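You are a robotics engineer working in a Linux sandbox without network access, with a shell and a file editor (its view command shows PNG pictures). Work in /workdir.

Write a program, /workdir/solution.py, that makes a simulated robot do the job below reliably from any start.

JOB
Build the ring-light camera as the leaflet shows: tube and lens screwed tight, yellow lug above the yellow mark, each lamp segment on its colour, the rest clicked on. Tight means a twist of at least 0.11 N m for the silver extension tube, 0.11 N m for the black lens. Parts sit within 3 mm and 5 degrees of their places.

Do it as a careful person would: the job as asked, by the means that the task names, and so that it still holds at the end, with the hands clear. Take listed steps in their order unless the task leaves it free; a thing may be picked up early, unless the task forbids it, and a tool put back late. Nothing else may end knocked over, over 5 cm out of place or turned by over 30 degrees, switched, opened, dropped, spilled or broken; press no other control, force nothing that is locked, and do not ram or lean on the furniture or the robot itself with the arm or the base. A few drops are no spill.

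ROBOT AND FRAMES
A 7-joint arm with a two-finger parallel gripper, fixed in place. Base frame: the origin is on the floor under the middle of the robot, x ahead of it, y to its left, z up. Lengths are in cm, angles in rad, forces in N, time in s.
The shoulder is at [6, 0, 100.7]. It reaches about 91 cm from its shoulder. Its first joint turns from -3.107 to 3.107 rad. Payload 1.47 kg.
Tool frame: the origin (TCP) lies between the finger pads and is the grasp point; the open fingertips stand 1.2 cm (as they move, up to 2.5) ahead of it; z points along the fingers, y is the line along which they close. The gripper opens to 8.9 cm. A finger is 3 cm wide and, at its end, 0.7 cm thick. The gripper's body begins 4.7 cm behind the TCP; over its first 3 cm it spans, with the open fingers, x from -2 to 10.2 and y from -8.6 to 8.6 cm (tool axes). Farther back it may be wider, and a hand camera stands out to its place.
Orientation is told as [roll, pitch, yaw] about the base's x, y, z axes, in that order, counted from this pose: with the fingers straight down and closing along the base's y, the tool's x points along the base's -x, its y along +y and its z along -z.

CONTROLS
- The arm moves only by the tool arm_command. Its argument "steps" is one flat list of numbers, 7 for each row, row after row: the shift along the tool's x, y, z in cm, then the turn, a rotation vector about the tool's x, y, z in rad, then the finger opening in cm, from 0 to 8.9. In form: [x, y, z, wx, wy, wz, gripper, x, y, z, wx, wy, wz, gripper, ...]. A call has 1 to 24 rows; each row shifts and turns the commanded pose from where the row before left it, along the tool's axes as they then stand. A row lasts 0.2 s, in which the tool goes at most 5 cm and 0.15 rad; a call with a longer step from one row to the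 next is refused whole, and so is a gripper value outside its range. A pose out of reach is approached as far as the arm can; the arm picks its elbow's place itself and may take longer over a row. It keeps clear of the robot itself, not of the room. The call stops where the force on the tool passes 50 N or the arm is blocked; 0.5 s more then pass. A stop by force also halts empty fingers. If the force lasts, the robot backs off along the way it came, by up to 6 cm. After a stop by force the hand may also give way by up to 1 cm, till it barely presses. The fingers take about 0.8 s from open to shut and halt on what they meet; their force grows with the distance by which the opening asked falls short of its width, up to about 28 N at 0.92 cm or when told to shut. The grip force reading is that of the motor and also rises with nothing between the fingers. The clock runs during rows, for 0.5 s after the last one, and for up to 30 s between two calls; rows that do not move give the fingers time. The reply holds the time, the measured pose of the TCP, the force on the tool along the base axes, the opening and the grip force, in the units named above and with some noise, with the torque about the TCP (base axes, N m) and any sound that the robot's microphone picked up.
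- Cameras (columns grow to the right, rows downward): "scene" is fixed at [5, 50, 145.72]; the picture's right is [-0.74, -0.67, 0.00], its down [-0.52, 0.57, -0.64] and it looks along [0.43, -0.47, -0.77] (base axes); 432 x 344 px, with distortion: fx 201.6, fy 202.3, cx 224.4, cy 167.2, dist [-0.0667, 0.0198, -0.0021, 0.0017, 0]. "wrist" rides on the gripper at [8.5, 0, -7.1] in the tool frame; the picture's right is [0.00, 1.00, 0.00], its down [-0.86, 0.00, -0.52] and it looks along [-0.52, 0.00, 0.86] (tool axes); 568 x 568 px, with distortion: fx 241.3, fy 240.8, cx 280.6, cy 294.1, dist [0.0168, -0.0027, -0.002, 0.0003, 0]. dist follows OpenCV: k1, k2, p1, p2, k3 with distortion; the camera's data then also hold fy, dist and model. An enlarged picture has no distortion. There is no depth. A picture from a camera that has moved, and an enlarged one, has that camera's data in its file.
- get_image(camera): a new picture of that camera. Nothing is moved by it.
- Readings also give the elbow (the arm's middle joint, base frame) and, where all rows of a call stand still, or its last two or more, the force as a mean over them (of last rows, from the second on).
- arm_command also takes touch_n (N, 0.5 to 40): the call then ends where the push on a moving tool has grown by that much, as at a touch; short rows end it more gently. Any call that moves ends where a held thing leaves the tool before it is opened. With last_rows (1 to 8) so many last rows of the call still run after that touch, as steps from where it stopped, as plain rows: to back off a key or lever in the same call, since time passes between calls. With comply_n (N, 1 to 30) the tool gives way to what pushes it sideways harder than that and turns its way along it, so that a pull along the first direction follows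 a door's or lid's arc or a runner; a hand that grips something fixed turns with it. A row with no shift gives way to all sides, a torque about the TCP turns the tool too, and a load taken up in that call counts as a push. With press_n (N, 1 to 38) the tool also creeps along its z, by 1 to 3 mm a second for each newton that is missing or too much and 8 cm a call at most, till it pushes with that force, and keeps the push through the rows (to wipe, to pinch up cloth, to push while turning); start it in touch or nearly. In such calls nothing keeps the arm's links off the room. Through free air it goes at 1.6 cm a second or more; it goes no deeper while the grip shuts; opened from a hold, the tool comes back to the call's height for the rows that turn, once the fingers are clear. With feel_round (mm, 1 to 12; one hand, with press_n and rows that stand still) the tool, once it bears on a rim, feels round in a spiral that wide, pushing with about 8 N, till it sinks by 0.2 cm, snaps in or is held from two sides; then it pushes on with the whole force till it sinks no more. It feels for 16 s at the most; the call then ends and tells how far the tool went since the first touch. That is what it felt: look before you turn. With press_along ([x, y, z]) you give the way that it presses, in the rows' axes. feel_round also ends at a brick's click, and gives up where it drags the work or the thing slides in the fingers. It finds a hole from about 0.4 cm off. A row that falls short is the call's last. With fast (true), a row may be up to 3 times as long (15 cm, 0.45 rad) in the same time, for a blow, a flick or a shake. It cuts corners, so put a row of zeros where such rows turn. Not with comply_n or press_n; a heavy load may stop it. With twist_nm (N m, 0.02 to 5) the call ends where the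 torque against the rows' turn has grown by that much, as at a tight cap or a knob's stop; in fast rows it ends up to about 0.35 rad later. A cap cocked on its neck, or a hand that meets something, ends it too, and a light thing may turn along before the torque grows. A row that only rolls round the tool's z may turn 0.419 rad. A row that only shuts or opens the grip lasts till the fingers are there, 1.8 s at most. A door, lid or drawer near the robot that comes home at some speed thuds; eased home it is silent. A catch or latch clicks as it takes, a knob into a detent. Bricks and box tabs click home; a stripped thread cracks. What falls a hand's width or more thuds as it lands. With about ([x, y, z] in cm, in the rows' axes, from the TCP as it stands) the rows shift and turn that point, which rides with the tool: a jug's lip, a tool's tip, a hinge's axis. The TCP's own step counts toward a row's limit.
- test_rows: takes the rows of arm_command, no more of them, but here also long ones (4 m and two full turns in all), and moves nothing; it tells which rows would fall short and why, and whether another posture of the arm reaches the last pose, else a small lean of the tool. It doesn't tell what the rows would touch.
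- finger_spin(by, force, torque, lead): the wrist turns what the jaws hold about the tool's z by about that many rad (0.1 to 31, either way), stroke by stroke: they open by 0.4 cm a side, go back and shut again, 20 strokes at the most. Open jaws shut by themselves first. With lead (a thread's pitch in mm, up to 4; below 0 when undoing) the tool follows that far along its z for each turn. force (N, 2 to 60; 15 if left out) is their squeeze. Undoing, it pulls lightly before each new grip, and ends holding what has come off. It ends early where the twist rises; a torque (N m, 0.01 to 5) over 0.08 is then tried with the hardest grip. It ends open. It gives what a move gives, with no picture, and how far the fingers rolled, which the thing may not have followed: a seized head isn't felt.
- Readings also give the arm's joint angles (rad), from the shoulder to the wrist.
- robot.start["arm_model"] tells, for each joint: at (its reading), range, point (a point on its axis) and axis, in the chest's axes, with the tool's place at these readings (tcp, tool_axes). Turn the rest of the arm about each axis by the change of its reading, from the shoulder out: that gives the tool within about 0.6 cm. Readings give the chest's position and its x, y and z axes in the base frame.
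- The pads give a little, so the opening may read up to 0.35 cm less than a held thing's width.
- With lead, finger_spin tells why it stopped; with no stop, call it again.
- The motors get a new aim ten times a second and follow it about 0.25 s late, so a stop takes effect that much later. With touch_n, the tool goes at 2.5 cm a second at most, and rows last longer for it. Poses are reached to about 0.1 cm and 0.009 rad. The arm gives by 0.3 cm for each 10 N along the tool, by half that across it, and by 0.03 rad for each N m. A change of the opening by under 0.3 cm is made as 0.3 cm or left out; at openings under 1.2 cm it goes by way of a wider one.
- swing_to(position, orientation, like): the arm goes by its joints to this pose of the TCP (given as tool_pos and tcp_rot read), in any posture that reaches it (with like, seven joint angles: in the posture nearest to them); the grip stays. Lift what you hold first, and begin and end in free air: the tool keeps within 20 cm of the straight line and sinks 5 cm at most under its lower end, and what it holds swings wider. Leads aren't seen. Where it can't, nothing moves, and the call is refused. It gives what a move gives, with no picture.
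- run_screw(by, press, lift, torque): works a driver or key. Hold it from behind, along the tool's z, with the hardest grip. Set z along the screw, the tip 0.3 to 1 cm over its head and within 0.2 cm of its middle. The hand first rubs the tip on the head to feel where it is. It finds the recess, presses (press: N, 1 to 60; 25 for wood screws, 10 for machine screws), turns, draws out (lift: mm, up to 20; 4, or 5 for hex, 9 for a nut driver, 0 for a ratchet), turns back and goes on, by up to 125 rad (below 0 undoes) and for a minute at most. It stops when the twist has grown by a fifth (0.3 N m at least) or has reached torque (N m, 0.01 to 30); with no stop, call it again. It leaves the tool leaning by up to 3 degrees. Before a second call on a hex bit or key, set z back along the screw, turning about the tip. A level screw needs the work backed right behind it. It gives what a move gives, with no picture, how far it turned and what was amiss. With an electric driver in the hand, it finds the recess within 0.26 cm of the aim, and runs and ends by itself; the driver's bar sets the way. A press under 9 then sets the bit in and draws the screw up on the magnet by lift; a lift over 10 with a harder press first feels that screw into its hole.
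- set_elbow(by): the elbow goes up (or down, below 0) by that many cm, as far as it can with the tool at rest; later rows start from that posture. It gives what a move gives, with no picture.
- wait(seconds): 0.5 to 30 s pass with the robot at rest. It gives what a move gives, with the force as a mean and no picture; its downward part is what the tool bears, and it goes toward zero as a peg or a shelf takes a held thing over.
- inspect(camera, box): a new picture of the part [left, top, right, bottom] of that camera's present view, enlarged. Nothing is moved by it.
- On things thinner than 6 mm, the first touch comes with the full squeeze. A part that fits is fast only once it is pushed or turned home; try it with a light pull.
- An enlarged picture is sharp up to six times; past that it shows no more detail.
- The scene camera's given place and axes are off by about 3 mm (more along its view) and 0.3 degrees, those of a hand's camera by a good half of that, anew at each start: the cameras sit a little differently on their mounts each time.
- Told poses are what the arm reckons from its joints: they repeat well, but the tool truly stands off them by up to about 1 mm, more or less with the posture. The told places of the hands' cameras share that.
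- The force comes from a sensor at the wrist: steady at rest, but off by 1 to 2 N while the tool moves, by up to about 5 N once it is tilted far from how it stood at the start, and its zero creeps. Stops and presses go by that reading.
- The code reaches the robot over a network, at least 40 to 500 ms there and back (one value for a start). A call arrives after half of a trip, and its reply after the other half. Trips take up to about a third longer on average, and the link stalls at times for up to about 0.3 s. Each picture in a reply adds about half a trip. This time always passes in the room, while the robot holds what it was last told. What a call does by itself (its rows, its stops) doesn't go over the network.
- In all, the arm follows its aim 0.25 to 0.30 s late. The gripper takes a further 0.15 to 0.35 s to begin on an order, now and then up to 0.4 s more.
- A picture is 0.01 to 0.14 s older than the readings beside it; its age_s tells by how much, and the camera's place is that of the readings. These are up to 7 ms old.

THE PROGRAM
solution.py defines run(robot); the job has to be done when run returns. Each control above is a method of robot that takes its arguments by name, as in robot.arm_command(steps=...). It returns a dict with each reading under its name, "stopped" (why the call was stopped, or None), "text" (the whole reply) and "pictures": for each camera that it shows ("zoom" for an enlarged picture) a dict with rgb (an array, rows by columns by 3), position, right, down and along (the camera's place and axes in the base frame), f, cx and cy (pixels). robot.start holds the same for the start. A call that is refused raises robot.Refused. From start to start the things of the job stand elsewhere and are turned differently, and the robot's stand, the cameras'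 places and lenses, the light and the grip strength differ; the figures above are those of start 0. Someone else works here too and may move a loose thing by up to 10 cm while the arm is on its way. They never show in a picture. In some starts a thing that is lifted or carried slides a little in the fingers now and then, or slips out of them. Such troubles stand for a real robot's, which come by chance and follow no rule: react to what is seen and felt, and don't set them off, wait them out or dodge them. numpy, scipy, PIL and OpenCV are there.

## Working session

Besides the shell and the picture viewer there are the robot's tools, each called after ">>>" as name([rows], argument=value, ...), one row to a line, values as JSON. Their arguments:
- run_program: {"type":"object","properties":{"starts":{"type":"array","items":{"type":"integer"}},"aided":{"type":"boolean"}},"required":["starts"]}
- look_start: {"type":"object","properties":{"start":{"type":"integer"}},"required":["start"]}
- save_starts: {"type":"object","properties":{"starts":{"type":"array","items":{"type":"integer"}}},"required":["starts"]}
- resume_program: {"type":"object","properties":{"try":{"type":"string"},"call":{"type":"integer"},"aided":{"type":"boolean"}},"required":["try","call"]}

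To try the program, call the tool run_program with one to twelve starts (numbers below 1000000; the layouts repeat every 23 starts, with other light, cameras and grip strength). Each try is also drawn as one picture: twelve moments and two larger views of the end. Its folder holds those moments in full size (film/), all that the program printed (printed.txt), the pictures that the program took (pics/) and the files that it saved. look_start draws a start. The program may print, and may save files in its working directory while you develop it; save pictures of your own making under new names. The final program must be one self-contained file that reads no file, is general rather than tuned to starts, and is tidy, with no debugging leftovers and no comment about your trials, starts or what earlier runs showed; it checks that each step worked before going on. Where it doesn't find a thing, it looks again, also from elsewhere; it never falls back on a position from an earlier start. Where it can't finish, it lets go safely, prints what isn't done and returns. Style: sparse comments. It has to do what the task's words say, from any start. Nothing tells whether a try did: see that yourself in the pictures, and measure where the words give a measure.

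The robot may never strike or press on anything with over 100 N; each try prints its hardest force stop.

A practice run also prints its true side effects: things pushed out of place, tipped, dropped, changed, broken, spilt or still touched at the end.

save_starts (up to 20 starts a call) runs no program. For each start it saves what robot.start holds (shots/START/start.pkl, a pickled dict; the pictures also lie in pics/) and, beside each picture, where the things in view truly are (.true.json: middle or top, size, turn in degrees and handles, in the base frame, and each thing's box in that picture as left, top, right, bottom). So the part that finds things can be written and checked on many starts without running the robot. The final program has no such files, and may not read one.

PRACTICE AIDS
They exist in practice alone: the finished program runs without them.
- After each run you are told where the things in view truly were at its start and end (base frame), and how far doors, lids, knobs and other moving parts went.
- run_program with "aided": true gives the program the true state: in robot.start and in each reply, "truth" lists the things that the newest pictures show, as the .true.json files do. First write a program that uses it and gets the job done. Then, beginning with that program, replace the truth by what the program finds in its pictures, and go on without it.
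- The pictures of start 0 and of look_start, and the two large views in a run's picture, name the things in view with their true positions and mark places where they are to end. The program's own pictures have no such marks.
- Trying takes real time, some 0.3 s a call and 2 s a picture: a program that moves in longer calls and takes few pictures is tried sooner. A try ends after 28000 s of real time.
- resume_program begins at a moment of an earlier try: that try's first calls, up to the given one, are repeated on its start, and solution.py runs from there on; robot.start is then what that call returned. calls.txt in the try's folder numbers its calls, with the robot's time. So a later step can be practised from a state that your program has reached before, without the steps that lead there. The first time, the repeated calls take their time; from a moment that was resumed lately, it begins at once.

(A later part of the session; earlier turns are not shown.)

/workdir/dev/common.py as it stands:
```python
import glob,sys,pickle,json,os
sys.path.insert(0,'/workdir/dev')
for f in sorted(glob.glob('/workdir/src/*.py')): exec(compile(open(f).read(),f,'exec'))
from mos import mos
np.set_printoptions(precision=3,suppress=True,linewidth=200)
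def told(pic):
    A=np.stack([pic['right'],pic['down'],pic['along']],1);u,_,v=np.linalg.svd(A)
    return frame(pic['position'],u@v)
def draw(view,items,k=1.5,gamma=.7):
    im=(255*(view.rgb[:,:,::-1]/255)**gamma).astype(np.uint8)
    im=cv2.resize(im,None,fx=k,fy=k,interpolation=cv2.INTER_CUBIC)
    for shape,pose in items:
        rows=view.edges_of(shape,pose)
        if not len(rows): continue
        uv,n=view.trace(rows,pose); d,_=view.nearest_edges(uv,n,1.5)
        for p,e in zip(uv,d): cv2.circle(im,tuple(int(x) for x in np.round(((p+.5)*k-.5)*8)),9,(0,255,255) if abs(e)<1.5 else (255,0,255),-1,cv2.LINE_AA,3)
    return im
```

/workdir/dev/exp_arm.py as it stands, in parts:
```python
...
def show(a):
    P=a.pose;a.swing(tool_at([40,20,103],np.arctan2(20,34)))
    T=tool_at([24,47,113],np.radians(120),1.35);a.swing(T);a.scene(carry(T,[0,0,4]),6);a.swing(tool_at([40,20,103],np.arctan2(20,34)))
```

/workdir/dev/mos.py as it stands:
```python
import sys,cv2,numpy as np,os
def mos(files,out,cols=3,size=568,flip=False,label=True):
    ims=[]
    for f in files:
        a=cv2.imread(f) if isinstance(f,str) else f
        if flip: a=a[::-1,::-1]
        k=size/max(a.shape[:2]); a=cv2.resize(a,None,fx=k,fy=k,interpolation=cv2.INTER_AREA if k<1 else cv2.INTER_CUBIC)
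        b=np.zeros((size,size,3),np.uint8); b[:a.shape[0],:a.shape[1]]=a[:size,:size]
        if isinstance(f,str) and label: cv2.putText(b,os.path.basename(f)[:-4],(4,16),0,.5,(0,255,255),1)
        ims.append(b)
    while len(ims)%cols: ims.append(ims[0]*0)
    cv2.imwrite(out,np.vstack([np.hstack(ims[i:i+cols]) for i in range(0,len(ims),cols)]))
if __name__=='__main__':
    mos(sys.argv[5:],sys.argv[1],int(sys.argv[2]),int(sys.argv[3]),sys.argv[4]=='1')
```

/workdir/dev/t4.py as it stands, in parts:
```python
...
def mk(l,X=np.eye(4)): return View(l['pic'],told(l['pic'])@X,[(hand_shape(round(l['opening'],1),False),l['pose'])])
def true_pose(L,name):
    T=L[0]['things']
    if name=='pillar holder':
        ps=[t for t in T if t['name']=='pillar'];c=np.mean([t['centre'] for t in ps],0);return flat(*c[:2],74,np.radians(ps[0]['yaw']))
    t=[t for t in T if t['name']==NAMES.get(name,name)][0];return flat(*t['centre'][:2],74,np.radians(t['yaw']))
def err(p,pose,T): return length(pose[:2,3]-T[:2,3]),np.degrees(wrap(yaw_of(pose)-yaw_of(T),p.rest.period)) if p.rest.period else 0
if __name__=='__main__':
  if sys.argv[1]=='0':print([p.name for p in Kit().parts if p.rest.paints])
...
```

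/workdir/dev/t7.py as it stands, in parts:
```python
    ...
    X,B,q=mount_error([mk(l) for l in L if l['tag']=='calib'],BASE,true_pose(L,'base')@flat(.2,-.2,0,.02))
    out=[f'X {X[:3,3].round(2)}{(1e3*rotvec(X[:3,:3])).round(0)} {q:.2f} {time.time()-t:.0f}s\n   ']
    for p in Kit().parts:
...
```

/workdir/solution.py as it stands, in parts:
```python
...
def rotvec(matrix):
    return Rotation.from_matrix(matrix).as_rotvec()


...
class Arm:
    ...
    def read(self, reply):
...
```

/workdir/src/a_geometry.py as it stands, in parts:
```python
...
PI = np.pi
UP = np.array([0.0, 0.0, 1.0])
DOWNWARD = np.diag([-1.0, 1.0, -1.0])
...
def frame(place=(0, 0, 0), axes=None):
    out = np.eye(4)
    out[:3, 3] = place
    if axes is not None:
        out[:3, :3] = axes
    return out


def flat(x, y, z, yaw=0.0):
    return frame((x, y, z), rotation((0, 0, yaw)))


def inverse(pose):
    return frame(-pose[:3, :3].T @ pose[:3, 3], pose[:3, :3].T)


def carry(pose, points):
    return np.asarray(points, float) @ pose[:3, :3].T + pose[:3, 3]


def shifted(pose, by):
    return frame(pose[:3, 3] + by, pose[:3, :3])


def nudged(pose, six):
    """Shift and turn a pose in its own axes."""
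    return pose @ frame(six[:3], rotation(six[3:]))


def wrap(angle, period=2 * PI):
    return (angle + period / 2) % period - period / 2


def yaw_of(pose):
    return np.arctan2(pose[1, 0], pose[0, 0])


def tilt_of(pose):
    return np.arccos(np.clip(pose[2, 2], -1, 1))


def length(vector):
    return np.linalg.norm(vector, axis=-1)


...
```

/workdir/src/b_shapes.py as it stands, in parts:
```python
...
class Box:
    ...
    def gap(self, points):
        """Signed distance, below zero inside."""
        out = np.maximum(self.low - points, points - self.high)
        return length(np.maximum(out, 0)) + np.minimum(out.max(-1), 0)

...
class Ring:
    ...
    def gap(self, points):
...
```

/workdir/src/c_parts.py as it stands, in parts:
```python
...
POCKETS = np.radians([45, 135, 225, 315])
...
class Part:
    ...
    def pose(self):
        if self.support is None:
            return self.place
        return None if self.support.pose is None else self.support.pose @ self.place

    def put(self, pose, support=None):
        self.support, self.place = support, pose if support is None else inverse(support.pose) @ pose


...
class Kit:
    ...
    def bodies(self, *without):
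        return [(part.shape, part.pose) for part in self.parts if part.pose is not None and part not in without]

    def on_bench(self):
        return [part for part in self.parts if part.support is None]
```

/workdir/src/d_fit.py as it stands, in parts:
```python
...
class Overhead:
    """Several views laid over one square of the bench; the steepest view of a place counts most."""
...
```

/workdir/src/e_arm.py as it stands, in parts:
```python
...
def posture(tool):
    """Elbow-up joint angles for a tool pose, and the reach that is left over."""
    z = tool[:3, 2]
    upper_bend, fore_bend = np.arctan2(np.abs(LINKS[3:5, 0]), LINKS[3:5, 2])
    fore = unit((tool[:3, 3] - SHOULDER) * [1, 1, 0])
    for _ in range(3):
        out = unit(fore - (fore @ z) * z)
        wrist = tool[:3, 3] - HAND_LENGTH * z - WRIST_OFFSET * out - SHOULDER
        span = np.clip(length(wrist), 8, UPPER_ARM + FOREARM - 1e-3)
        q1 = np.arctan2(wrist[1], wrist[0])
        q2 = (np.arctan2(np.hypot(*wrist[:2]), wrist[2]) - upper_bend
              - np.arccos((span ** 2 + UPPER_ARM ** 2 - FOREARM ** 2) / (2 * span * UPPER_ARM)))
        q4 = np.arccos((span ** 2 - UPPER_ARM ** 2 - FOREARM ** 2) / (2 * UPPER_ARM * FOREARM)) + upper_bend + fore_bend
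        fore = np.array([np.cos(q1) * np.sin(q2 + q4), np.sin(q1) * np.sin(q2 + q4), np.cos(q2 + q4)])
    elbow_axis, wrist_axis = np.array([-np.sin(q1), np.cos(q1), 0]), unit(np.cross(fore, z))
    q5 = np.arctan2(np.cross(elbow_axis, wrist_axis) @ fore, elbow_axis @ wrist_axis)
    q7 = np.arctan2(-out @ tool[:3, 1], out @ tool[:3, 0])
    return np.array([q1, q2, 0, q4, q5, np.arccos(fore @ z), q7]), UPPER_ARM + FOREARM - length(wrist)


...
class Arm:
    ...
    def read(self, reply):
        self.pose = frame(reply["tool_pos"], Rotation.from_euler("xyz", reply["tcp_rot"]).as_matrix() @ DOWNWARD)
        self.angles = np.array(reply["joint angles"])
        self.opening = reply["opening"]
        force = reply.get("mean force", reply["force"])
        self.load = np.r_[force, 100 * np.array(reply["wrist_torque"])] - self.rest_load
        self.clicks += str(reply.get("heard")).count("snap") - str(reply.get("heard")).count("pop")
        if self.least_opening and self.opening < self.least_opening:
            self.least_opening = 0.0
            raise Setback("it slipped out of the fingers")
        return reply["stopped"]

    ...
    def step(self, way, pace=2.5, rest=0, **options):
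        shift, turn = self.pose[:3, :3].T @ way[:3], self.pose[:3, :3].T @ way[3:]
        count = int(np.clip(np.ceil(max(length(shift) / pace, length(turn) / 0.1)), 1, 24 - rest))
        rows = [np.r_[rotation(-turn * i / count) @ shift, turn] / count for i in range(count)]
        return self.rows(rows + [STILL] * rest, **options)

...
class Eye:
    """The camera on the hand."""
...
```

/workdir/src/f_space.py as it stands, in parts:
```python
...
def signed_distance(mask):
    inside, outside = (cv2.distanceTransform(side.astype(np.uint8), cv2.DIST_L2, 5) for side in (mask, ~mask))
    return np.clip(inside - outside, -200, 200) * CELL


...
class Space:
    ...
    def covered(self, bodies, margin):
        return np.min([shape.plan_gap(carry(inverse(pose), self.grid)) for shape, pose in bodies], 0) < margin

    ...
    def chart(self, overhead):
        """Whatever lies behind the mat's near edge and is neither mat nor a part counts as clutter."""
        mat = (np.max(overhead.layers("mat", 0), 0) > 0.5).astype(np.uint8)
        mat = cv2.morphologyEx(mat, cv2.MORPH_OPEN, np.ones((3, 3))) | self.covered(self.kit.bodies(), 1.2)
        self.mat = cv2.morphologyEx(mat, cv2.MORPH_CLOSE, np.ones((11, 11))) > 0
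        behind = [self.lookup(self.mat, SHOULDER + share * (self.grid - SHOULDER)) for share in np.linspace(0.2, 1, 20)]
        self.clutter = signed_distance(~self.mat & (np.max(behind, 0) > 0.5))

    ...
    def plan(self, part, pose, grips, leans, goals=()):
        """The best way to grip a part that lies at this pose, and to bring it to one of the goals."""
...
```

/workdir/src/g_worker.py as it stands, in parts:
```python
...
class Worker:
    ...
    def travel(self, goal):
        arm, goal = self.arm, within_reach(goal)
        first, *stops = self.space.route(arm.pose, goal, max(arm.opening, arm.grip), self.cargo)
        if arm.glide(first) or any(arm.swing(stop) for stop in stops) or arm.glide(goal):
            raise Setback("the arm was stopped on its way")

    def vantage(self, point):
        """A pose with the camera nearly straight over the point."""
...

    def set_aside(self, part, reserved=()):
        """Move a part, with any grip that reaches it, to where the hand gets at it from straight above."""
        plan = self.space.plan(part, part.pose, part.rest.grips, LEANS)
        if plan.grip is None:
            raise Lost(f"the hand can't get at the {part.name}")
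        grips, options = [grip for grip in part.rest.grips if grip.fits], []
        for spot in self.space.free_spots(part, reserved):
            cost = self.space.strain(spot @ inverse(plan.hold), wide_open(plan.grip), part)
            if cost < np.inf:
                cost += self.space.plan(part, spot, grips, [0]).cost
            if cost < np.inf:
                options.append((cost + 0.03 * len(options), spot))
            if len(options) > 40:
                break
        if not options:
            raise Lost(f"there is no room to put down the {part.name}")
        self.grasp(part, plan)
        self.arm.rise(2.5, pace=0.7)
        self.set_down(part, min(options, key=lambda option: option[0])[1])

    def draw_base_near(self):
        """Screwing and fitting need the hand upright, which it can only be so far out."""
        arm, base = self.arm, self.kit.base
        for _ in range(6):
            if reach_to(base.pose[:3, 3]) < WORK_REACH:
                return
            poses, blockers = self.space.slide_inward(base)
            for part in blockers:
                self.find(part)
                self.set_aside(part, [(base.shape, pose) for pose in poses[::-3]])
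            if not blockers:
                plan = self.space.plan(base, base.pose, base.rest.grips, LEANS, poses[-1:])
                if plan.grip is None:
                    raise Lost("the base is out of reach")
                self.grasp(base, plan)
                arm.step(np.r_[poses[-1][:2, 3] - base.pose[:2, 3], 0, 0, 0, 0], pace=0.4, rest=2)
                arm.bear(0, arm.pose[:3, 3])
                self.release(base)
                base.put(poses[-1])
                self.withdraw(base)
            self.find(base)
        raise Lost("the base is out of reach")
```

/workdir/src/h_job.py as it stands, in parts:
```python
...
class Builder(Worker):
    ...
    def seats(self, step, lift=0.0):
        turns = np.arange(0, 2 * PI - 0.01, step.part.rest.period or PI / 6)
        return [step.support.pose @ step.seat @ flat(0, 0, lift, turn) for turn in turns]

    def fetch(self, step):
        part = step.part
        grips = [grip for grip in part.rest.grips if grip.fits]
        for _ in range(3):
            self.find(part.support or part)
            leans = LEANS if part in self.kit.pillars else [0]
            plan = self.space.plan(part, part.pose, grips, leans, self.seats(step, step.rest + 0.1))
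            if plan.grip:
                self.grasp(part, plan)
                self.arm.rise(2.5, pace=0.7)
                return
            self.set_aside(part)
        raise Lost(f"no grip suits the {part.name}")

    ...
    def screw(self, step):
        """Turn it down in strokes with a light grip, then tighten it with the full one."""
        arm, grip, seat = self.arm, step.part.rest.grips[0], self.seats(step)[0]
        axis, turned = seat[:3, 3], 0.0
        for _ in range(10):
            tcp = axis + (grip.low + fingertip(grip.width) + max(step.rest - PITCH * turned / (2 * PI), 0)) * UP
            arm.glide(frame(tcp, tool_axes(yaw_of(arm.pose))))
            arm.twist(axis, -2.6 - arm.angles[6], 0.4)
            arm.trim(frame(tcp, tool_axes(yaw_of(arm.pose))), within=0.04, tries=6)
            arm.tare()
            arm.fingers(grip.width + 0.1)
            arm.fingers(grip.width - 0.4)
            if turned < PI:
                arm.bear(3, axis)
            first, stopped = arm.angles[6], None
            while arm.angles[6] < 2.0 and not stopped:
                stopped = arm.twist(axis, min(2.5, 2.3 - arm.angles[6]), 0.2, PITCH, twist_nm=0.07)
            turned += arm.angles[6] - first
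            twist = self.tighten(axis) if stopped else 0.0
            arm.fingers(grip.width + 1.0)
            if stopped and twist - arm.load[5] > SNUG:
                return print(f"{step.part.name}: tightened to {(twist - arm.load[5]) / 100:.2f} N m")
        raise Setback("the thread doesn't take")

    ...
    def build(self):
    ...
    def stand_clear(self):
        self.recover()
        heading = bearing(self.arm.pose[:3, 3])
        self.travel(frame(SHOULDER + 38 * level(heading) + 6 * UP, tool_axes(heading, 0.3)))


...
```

```bash
cd /workdir && cat > dev/mock.py <<'E'
from t4 import *
class Robot:
    class Refused(Exception):pass
    def __init__(s,st):
        s.start=st;s.T=frame(st['tool_pos'],Rotation.from_euler('xyz',st['tcp_rot']).as_matrix()@DOWNWARD);s.op=8.9;s.n=0;s.t=0;s.tw=0;s.q=posture(s.T)[0]
    def rep(s,stop=None):
        s.n+=1;s.q,sp=posture(s.T)
        if sp<.2: print('   !spare',round(sp,2),[f.name for f in __import__('traceback').extract_stack()[-7:-3]])
        return {'tool_pos':s.T[:3,3].tolist(),'tcp_rot':Rotation.from_matrix(s.T[:3,:3]@DOWNWARD).as_euler('xyz'),'joint angles':s.q,'opening':s.op,'force':[0,0,0],'wrist_torque':[0,0,0],'stopped':stop}
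    def arm_command(s,steps,touch_n=None,twist_nm=None):
        R=np.reshape(steps,(-1,7));assert len(R)<=24
        for r in R:
            assert length(r[:3])<=5 and (length(r[3:6])<=.15 or length(r[3:5])<.002 and abs(r[5])<=.419),r
            s.T=nudged(s.T,r[:6])
        s.t+=.2*len(R)+.7
        if r[6]>0:s.op=r[6];s.shut=False
        elif not s.shut:s.op=max(s.op-1.8,0);s.shut=True
        if touch_n==2.5:s.T=shifted(s.T,.45*UP)
        if twist_nm:
            s.tw+=1
            if s.tw%7==0:return s.rep('tw')
        return s.rep()
    def swing_to(s,position,orientation,like):
        s.T=frame(position,Rotation.from_euler('xyz',orientation).as_matrix()@DOWNWARD);s.t+=3;s.top=max(s.top,position[2])
        if abs(like[6])>3 or abs(like[4])>2:print('   !q',like)
        return s.rep()
class M(Builder):
    def survey(s,stops):
        for p in s.kit.on_bench():p.put(true_pose(s.L,p.name))
        if len(s.L)>1: s.space.chart(Overhead([mk(l) for l in s.L[:4]],*BENCH))
        else:
            lf=[t for t in s.L[0]['things'] if t['name']=='leaflet'][0];g=s.space.grid
            c=Box(-21,21,-9.6,40).gap(carry(inverse(flat(*lf['centre'][:2],74,np.radians(lf['yaw']))),g))<0
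            s.space.clutter=signed_distance(c);s.space.mat=~c&s.space.covered(s.kit.bodies(),7)
        sp=s.space;im=np.stack([sp.covered(s.kit.bodies(),0)*255,sp.mat*120,(sp.clutter>0)*200],-1).astype(np.uint8);s.im=im
    def glance(s,p):s.travel(s.vantage(p));return s.kit.parts
    def calibrate(s):pass
    def measure(s,*a):pass
    def measure_hold(s,*a):pass
    def check(s,st):st.part.put(min(s.seats(st),key=lambda seat:abs(wrap(yaw_of(seat)-yaw_of(st.part.pose)))),st.support)
    def read_pockets(s):s.pockets=dict(zip(s.kit.segments,POCKETS))
    def press(s,p,c,f):s.arm.clicks=c
    def tighten(s,a):return 22
    def grasp(s,part,plan):
        s.out.append(f'{part.name[:3]}:{plan.cost:.1f}'+(f'L{np.degrees(PI-tilt_of(plan.hold)):.0f}' if tilt_of(plan.hold)<3.1 else ''));Builder.grasp(s,part,plan);s.arm.robot.top=0
    def release(s,part,support=None):
        s.out[-1]+=f'/{s.arm.robot.top-74:.0f}'+('*' if support is None else '')
        if support is None:
            for p in (carry(part.pose,part.shape.skin)[:,:2]-s.space.grid[0,0,:2])/CELL:s.im[int(p[1]),int(p[0])]=255
        Builder.release(s,part,support)
rp=print
if __name__=='__main__':
  for k in map(int,sys.argv[1:]):
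    st=pickle.load(open(f'shots/{k}/start.pkl','rb'));f=glob.glob(f'runs/02[23]_start{k+23}/log.pkl')
    if f:L=pickle.load(open(f[0],'rb'))
    else:
        th={}
        for c in('scene','wrist'):
            for t in json.load(open(f'shots/{k}/pics/000_{c}.true.json'))['things']:th[(t['name'],tuple(t['centre']))]=t
        L=[dict(things=list(th.values()))]
    r=Robot(st);r.top=0;b=M(r);b.L=L;b.out=[];t=time.time()
    print=lambda *a:None if 'fitted' in a[0] or 'tightened' in a[0] else rp(*a)
    try:b.build();b.stand_clear()
    except Lost as e:rp('  LOST',e)
    rp(k,*b.out,f'{time.time()-t:.0f}s',flush=True);cv2.imwrite(f'/tmp/c{k}.png',b.im)
E
export OMP_NUM_THREADS=1; timeout 550 python dev/mock.py 0 7 2>&1 | tail -20 & timeout 550 python dev/mock.py 21 22 2>&1 | tail -20; wait
```

```text
blue lamp segment: fitted
red lamp segment: fitted
green lamp segment: fitted
diffuser: fitted
0 cam:1.1/10 ext:1.3/11 len:0.2/14 fil:1.6/17 fir:0.3/25 sec:0.2/14 rin:5.4/19 whi:7.4/19 blu:6.7/19 red:1.6L22/6* red:6.7/19 gre:8.4/19 dif:6.9/19 8s
camera: fitted
extension tube: tightened to 0.22 N m
extension tube: fitted
lens: tightened to 0.22 N m
lens: fitted
filter: fitted
first pillar: fitted
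second pillar: fitted
ring housing: fitted
white lamp segment: fitted
blue lamp segment: fitted
red lamp segment: fitted
green lamp segment: fitted
diffuser: fitted
7 cam:0.1/7* whi:0.1/6* bas:1.7L12/-74* cam:1.2/8 ext:1.3/11 len:0.3/14 fil:1.9/17 fir:0.8/25 sec:0.7/14 rin:2.0L31/13* rin:4.7/19 whi:1.5L12/15* whi:5.6/19 blu:7.4/19 red:7.6/19 gre:8.4/19 dif:6.8/19 16s
blue lamp segment: fitted
red lamp segment: fitted
green lamp segment: fitted
diffuser: fitted
21 cam:1.1/8 ext:1.2/11 len:0.1/14 fil:1.6/17 fir:0.2/25 sec:0.2/14 rin:4.6/19 whi:5.2/19 blu:6.6/19 red:6.5/19 gre:7.9/19 dif:6.7/19 7s
camera: fitted
extension tube: tightened to 0.22 N m
extension tube: fitted
lens: tightened to 0.22 N m
lens: fitted
filter: fitted
first pillar: fitted
second pillar: fitted
ring housing: fitted
white lamp segment: fitted
blue lamp segment: fitted
red lamp segment: fitted
green lamp segment: fitted
diffuser: fitted
22 blu:0.1/5* ext:0.1/6* bas:0.9/-74* cam:2.8L12/16* cam:1.2/8 ext:1.6/11 len:0.3/14 fil:1.7/17 fir:0.5/25 sec:0.4/14 rin:2.8L39/10* rin:4.8/19 whi:5.5/19 blu:1.2L22/8* blu:7.1/19 red:7.0/19 gre:8.4/19 dif:6.9/19 19s
```

```bash
cd /workdir && sed -i "s/^    print=lambda/    import common;common.print=lambda/" dev/mock.py && export OMP_NUM_THREADS=1; timeout 550 python dev/mock.py 1 2 3 4 5 6 8 9 10 2>&1 | tail -30 | cut -c1-260 & timeout 550 python dev/mock.py 11 12 13 14 15 16 17 18 19 20 2>&1 | tail -30 | cut -c1-260; wait; python dev/mos.py /tmp/m.png 3 450 0 /tmp/c{7,11,13,19,22,20}.png
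```

```text
11 whi:0.1/5* bas:0.9/-74* cam:6.4L39/19* cam:1.2/9 ext:1.4/11 len:0.3/14 fil:1.7/17 fir:0.7/18 sec:0.3/15 rin:3.1L31/20* rin:4.8/19 whi:9.8/19 blu:6.8/19 red:2.0L31/6* red:6.8/19 gre:9.1/19 dif:6.8/19 16s
Traceback (most recent call last):
  File "/workdir/dev/mock.py", line 63, in <module>
    try:b.build();b.stand_clear()
        ~~~~~~~^^
  File "/workdir/src/h_job.py", line 202, in build
    self.persist("looking round", self.survey, SURVEYS[0])
    ~~~~~~~~~~~~^^^^^^^^^^^^^^^^^^^^^^^^^^^^^^^^^^^^^^^^^^
  File "/workdir/src/h_job.py", line 194, in persist
    return action(*arguments)
  File "/workdir/dev/mock.py", line 32, in survey
    lf=[t for t in s.L[0]['things'] if t['name']=='leaflet'][0];g=s.space.grid
       ~~~~~~~~~~~~~~~~~~~~~~~~~~~~~~~~~~~~~~~~~~~~~~~~~~~~~^^^
IndexError: list index out of range
1 cam:1.1/8 ext:1.6/11 len:0.1/14 fil:1.5/17 fir:0.2/14 sec:0.1/24 rin:1.5L22/6* rin:4.6/19 whi:5.2/19 blu:6.5/19 red:6.6/19 gre:8.0/19 dif:6.6/19 11s
2 cam:1.2/8 ext:1.3/11 len:1.5L22/9* len:0.4/14 fil:4.0L12/17* fil:2.0/17 fir:1.5/24 sec:0.3/15 rin:1.2L12/6* rin:4.9/19 whi:5.6/19 blu:6.6/19 red:8.8/19 gre:8.5/19 dif:6.8/19 14s
3 cam:1.3/11 ext:1.2/11 len:0.1/14 fil:1.6/17 fir:0.2/25 sec:0.2/14 rin:4.6/19 whi:5.1/19 blu:6.6/19 red:11.7/19 gre:8.1/19 dif:6.9/19 7s
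Traceback (most recent call last):
  File "/workdir/dev/mock.py", line 63, in <module>
    try:b.build();b.stand_clear()
        ~~~~~~~^^
  File "/workdir/src/h_job.py", line 202, in build
    self.persist("looking round", self.survey, SURVEYS[0])
    ~~~~~~~~~~~~^^^^^^^^^^^^^^^^^^^^^^^^^^^^^^^^^^^^^^^^^^
  File "/workdir/src/h_job.py", line 194, in persist
    return action(*arguments)
  File "/workdir/dev/mock.py", line 32, in survey
    lf=[t for t in s.L[0]['things'] if t['name']=='leaflet'][0];g=s.space.grid
       ~~~~~~~~~~~~~~~~~~~~~~~~~~~~~~~~~~~~~~~~~~~~~~~~~~~~~^^^
IndexError: list index out of range[ WARN:0@0.020] global loadsave.cpp:275 findDecoder imread_('/tmp/c13.png'): can't open/read file: check file path/integrity
Traceback (most recent call last):
  File "/workdir/dev/mos.py", line 14, in <module>
    mos(sys.argv[5:],sys.argv[1],int(sys.argv[2]),int(sys.argv[3]),sys.argv[4]=='1')
    ~~~^^^^^^^^^^^^^^^^^^^^^^^^^^^^^^^^^^^^^^^^^^^^^^^^^^^^^^^^^^^^^^^^^^^^^^^^^^^^^
  File "/workdir/dev/mos.py", line 7, in mos
    k=size/max(a.shape[:2]); a=cv2.resize(a,None,fx=k,fy=k,interpolation=cv2.INTER_AREA if k<1 else cv2.INTER_CUBIC)
               ^^^^^^^
AttributeError: 'NoneType' object has no attribute 'shape'
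```

View /tmp/m.png

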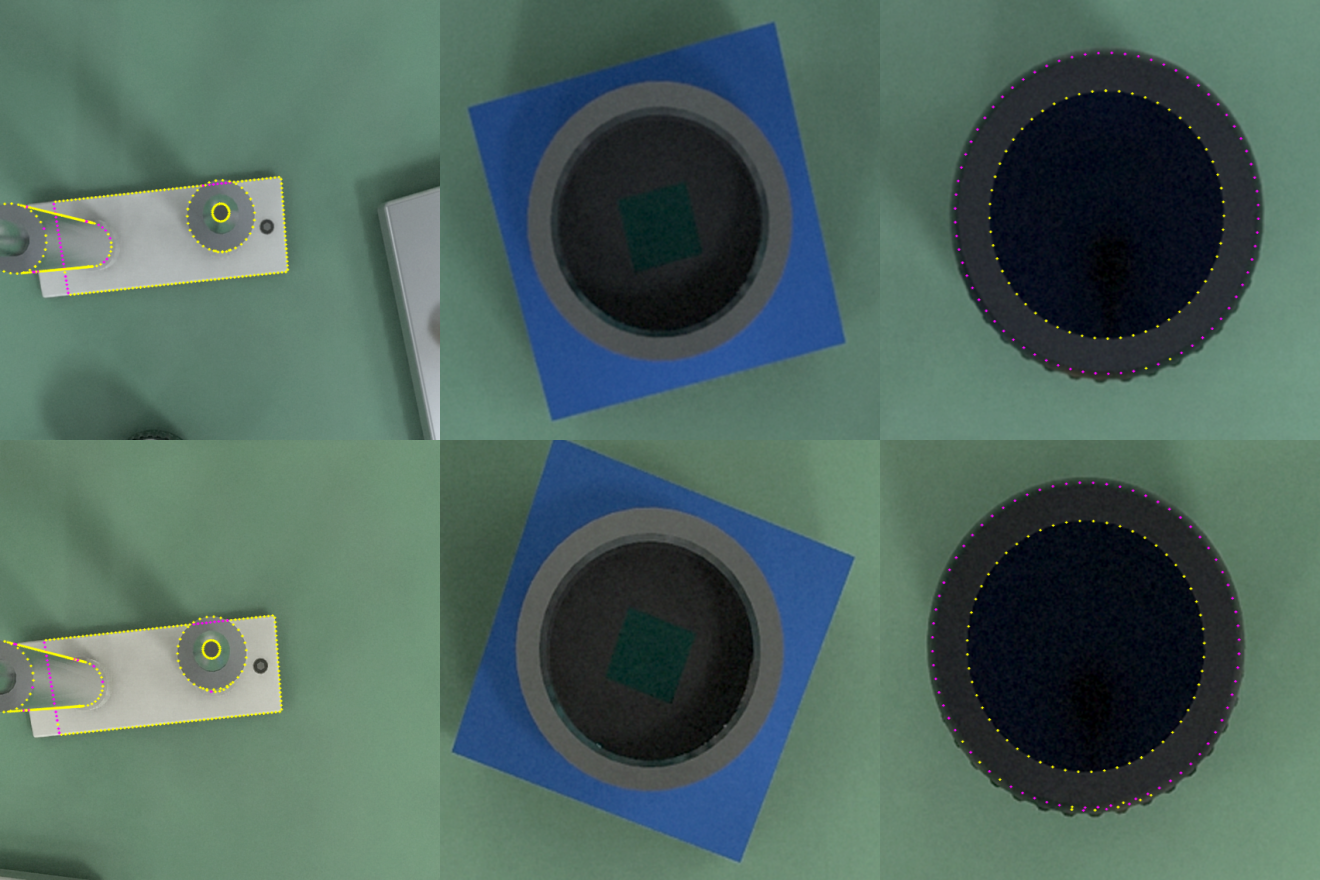

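```bash
cd /workdir && python - <<'E'
p='dev/mock.py';s=open(p).read()
s=s.replace("lf=[t for t in s.L[0]['things'] if t['name']=='leaflet'][0]","lf=([t for t in s.L[0]['things'] if t['name']=='leaflet']+[dict(centre=[300,0],yaw=0)])[0]")
s=s.replace("    except Lost as e:rp('  LOST',e)","    except Lost as e:rp('  LOST',e)\n    except IndexError:rp(k,'no truth');continue")
open(p,'w').write(s)
E
cat > dev/debug.py <<'E'


# ---- development logging
import pickle, sys, time, traceback
np.set_printoptions(precision=2, suppress=True, linewidth=200)
_F = open('log.txt', 'w'); _S = dict(n=0, t=0, pic=0, looks=[], fits=[]); _print = print
def _log(*a): _print(f"{_S['n']:4d} {_S['t']:6.1f}", *a, file=_F, flush=True)
def print(*a):
    _log('PRINT', *a)
    if 'fitted' not in a[0] and 'tightened' not in a[0]: _print(_S['n'], *a)
_read = Arm.read
def _r(self, reply):
    st = [f.name for f in traceback.extract_stack()[:-1] if f.name not in ('rows', 'step', 'persist', 'build', 'run', '<genexpr>', '_w')][-3:]
    _S['n'] += reply is not self.robot.start; _S['t'] = reply['t']
    try: return _read(self, reply)
    finally:
        _log('  ', '.'.join(st), self.pose[:3, 3], 'W', self.load.round(0).astype(int), 'op', self.opening, 'q7 %.2f' % self.angles[6],
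             ('HEARD ' + str(reply['heard'])) if reply.get('heard') else '', ('STOP ' + reply['stopped'][:110]) if reply['stopped'] else '')
Arm.read = _r
_look = Eye.look
def _l(self, *a, **k):
    v = _look(self, *a, **k); _S['n'] += 1; _S['pic'] += 1; v.no = _S['n']
    _S['looks'].append(dict(n=v.no, pose=v.pose, f=v.f, middle=v.middle, tool=self.arm.pose, opening=self.arm.opening,
                            bodies=[(_name(s), p) for s, p in v.blockers[1:]]))
    return v
Eye.look = _l
def _name(shape): return [k for k, s in globals().items() if s is shape][0]
_hunt = hunt
def hunt(views, shape, pose, slack, pivot, *a, **k):
    t = time.process_time(); p, q = _hunt(views, shape, pose, slack, pivot, *a, **k); d = inverse(pivot) @ p @ inverse(pose) @ pivot
    who = traceback.extract_stack()[-2].name
    _log('FIT', who, _name(shape), p[:3, 3], '%.1f' % np.degrees(yaw_of(p)), 'd', d[:3, 3], np.degrees(rotvec(d[:3, :3])).round(1), 'q %.2f' % q, '%.1fs' % (time.process_time() - t))
    _S['fits'].append(dict(n=views[0].no, who=who, shape=_name(shape), start=pose, pose=p, q=q, slack=slack, pivot=pivot))
    return p, q
def _wrap(cls, name, show):
    f = getattr(cls, name)
    def _w(self, *a, **k):
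        r = f(self, *a, **k); _log('##', name, show(self, r, *a)); return r
    setattr(cls, name, _w)
def _at(p): return f'{p.name}@{p.pose[0, 3]:.1f},{p.pose[1, 3]:.1f},{np.degrees(yaw_of(p.pose)):.0f}'
_wrap(Worker, 'survey', lambda s, r, *a: [_at(p) for p in s.kit.on_bench()])
_wrap(Worker, 'glance', lambda s, r, *a: [_at(p) for p in r])
_wrap(Worker, 'calibrate', lambda s, r: (s.eye.error[:3, 3], 1e3 * rotvec(s.eye.error[:3, :3])))
_wrap(Builder, 'sink', lambda s, r, part, h: f'{part.name} {r} over rest {part.pose[2, 3] - h:.2f}')
_run = run
def run(robot):
    try: _run(robot)
    finally:
        pickle.dump(_S, open('log.pkl', 'wb')); _print('calls', _S['n'], 't', _S['t'])
E
cat > dev/build.sh <<'E'
cd /workdir; if [ "$1" = clean ]; then cat src/*.py > solution.py; else cat src/*.py dev/debug.py $1 > solution.py; fi; python -m py_compile solution.py; wc -l solution.py
E
export OMP_NUM_THREADS=1; timeout 550 python dev/mock.py 4 5 6 8 9 10 12 2>&1 | tail -30 | cut -c1-260 & timeout 550 python dev/mock.py 13 14 15 16 17 18 19 20 2>&1 | tail -30 | cut -c1-260; wait; python dev/mos.py /tmp/m.png 3 400 0 /tmp/c{7,11,13,19,22,20}.png; sh dev/build.sh
```

```text
4 cam:1.1/8 ext:1.3/11 len:0.2/14 fil:1.9/17 fir:0.3/25 sec:0.3/14 rin:5.4/19 whi:5.4/19 blu:1.8L31/9* blu:6.8/19 red:6.7/19 gre:8.0/19 dif:6.7/19 9s
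5 cam:1.1/8 ext:1.3/11 len:0.1/14 fil:1.7/17 fir:0.2/25 sec:0.2/14 rin:5.1/19 whi:5.3/19 blu:6.7/19 red:6.7/19 gre:8.4/19 dif:6.7/19 7s
  LOST no grip suits the red lamp segment
6 cam:1.1/10 ext:1.6L22/16* ext:1.3/11 len:0.2/14 fil:1.7/17 fir:0.4/22 sec:0.2/14 rin:2.5L39/19* rin:4.6/19 whi:5.2/19 blu:7.0/19 red:1.5L22/6* red:0.1/6* red:0.1/6* 14s
8 cam:1.1/8 ext:1.8L31/12* ext:1.3/11 len:0.2/14 fil:1.6/17 fir:0.3/25 sec:0.2/14 rin:2.2L31/17* rin:4.8/19 whi:2.1L31/11* whi:5.3/19 blu:6.6/19 red:6.6/19 gre:8.1/19 dif:6.7/19 12s
9 cam:1.1/9 ext:1.2/11 len:0.1/14 fil:1.6/17 fir:0.3/25 sec:0.2/14 rin:5.1/19 whi:5.1/19 blu:6.7/19 red:6.8/19 gre:9.0/19 dif:2.0L31/15* dif:6.7/19 9s
10 cam:1.1/8 ext:1.3/13 len:3.1/14 fil:1.6/17 fir:0.3/25 sec:0.2/14 rin:1.2L12/18* rin:4.6/19 whi:5.4/19 blu:6.7/19 red:2.2L31/5* red:6.7/19 gre:8.5/19 dif:6.7/19 13s
12 whi:0.2/6* bas:0.5/-74* cam:1.1/8 ext:1.5/18 len:0.3/14 fil:1.7/17 fir:0.4/25 sec:0.3/14 rin:6.9/19 whi:5.6/19 blu:7.8/19 red:8.2/19 gre:8.5/19 dif:6.7/19 10s
13 bas:0.5/-74* cam:1.2/8 ext:1.4/11 len:0.3/14 fil:1.7/17 fir:1.8L12/24 sec:0.3/15 rin:2.0L31/7* rin:5.0/19 whi:5.3/19 blu:10.2/19 red:7.7/19 gre:8.4/19 dif:6.9/19 11s
14 cam:1.3/8 ext:1.3/11 len:0.2/14 fil:1.6/17 fir:0.2/25 sec:0.2/14 rin:4.9/19 whi:5.1/19 blu:6.5/19 red:6.7/19 gre:8.3/19 dif:6.7/19 8s
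15 cam:1.2/19 ext:1.6/11 len:0.1/14 fil:1.5/17 fir:0.2/17 sec:0.1/16 rin:4.7/19 whi:5.2/19 blu:6.6/19 red:6.5/19 gre:8.4/19 dif:6.7/19 8s
16 cam:1.1/8 ext:1.2/11 len:0.3/14 fil:1.6/17 fir:0.3/25 sec:0.2/14 rin:1.4L12/6* rin:5.0/19 whi:1.2L22/8* whi:5.2/19 blu:7.2/19 red:1.6L22/6* red:6.9/19 gre:8.3/19 dif:6.6/19 11s
17 cam:0.2/7* bas:0.5/-74* cam:1.2/8 ext:1.3/11 len:0.3/14 fil:1.7/17 fir:0.4/25 sec:0.3/14 rin:2.0L31/20* rin:4.7/19 whi:2.3L31/9* whi:5.5/19 blu:6.7/19 red:12.9/19 gre:8.3/19 dif:6.7/19 15s
  LOST no grip suits the green lamp segment
18 bas:0.5/-74* cam:1.6/8 ext:1.1L12/12* ext:1.4/11 len:0.3/14 fil:1.7/17 fir:0.6/24 sec:0.3/14 rin:2.2L31/17* rin:4.7/19 whi:5.7/19 blu:1.2L22/7* blu:6.8/19 red:1.3L12/5* red:6.8/19 gre:0.2/6* gre:0.2/6* gre:0.2/6* 15s
19 bas:0.4/-74* cam:1.2/8 ext:1.4/11 len:0.7/16 fil:1.8/17 fir:0.4/23 sec:0.4/14 rin:1.4L12/19* rin:4.7/19 whi:5.6/19 blu:7.2/19 red:6.8/19 gre:8.7/19 dif:2.2L31/15* dif:6.7/19 17s
20 cam:1.1/8 ext:1.3/11 len:0.2/14 fil:1.7/17 fir:0.6/18 sec:0.2/15 rin:2.8L39/11* rin:4.7/19 whi:5.5/19 blu:13.4/19 red:6.6/19 gre:8.3/19 dif:6.6/19 13s
1348 solution.py
```

View /tmp/m.png

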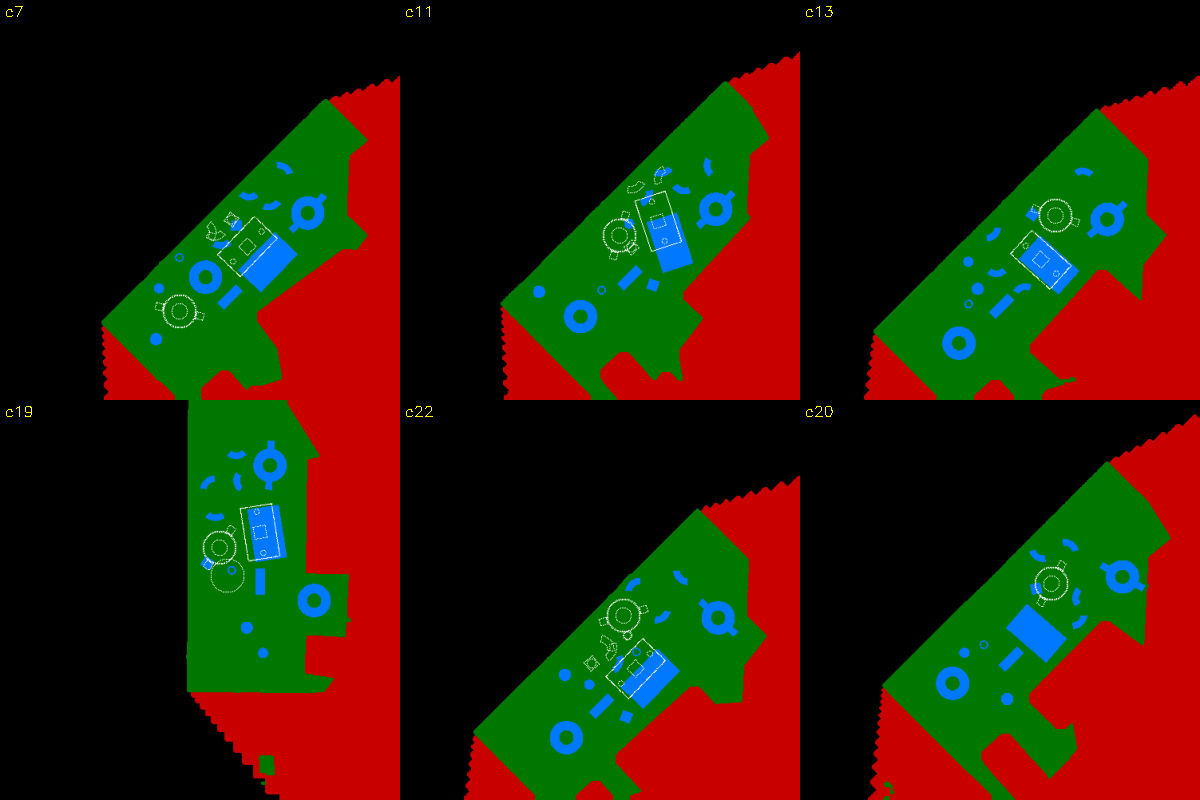

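```bash
cd /workdir && python - <<'E'
p='src/g_worker.py';s=open(p).read()
s=s.replace("def set_aside(self, part, reserved=()):","def set_aside(self, part, goals=(), reserved=()):")
s=s.replace("self.space.plan(part, spot, grips, [0]).cost","self.space.plan(part, spot, grips, [0], goals).cost")
s=s.replace("self.set_aside(part, [(base.shape","self.set_aside(part, reserved=[(base.shape")
open(p,'w').write(s)
p='src/h_job.py';s=open(p).read()
s=s.replace('''            leans = LEANS if part in self.kit.pillars else [0]
            plan = self.space.plan(part, part.pose, grips, leans, self.seats(step, step.rest + 0.1))
''','''            goals = self.seats(step, step.rest + 0.1)
            plan = self.space.plan(part, part.pose, grips, LEANS if part in self.kit.pillars else [0], goals)
''').replace("            self.set_aside(part)\n","            self.set_aside(part, goals)\n")
open(p,'w').write(s)
E
export OMP_NUM_THREADS=1; python dev/mock.py 6 2>&1 | tail -3 | cut -c1-260 & python dev/mock.py 18 2>&1 | tail -3 | cut -c1-260; wait; sh dev/build.sh
```

```text
18 bas:0.5/-74* cam:1.6/8 ext:1.1L12/12* ext:1.4/11 len:0.3/14 fil:1.7/17 fir:0.6/24 sec:0.3/14 rin:2.2L31/17* rin:4.7/19 whi:5.7/19 blu:1.2L22/7* blu:6.8/19 red:1.3L12/5* red:6.8/19 gre:0.2/6* gre:8.3/19 dif:6.7/19 21s
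6 cam:1.1/10 ext:1.6L22/16* ext:1.3/11 len:0.2/14 fil:1.7/17 fir:0.4/22 sec:0.2/14 rin:2.5L39/19* rin:4.6/19 whi:5.2/19 blu:7.0/19 red:1.5L22/6* red:7.0/19 gre:8.1/19 dif:6.8/19 22s
1348 solution.py
```

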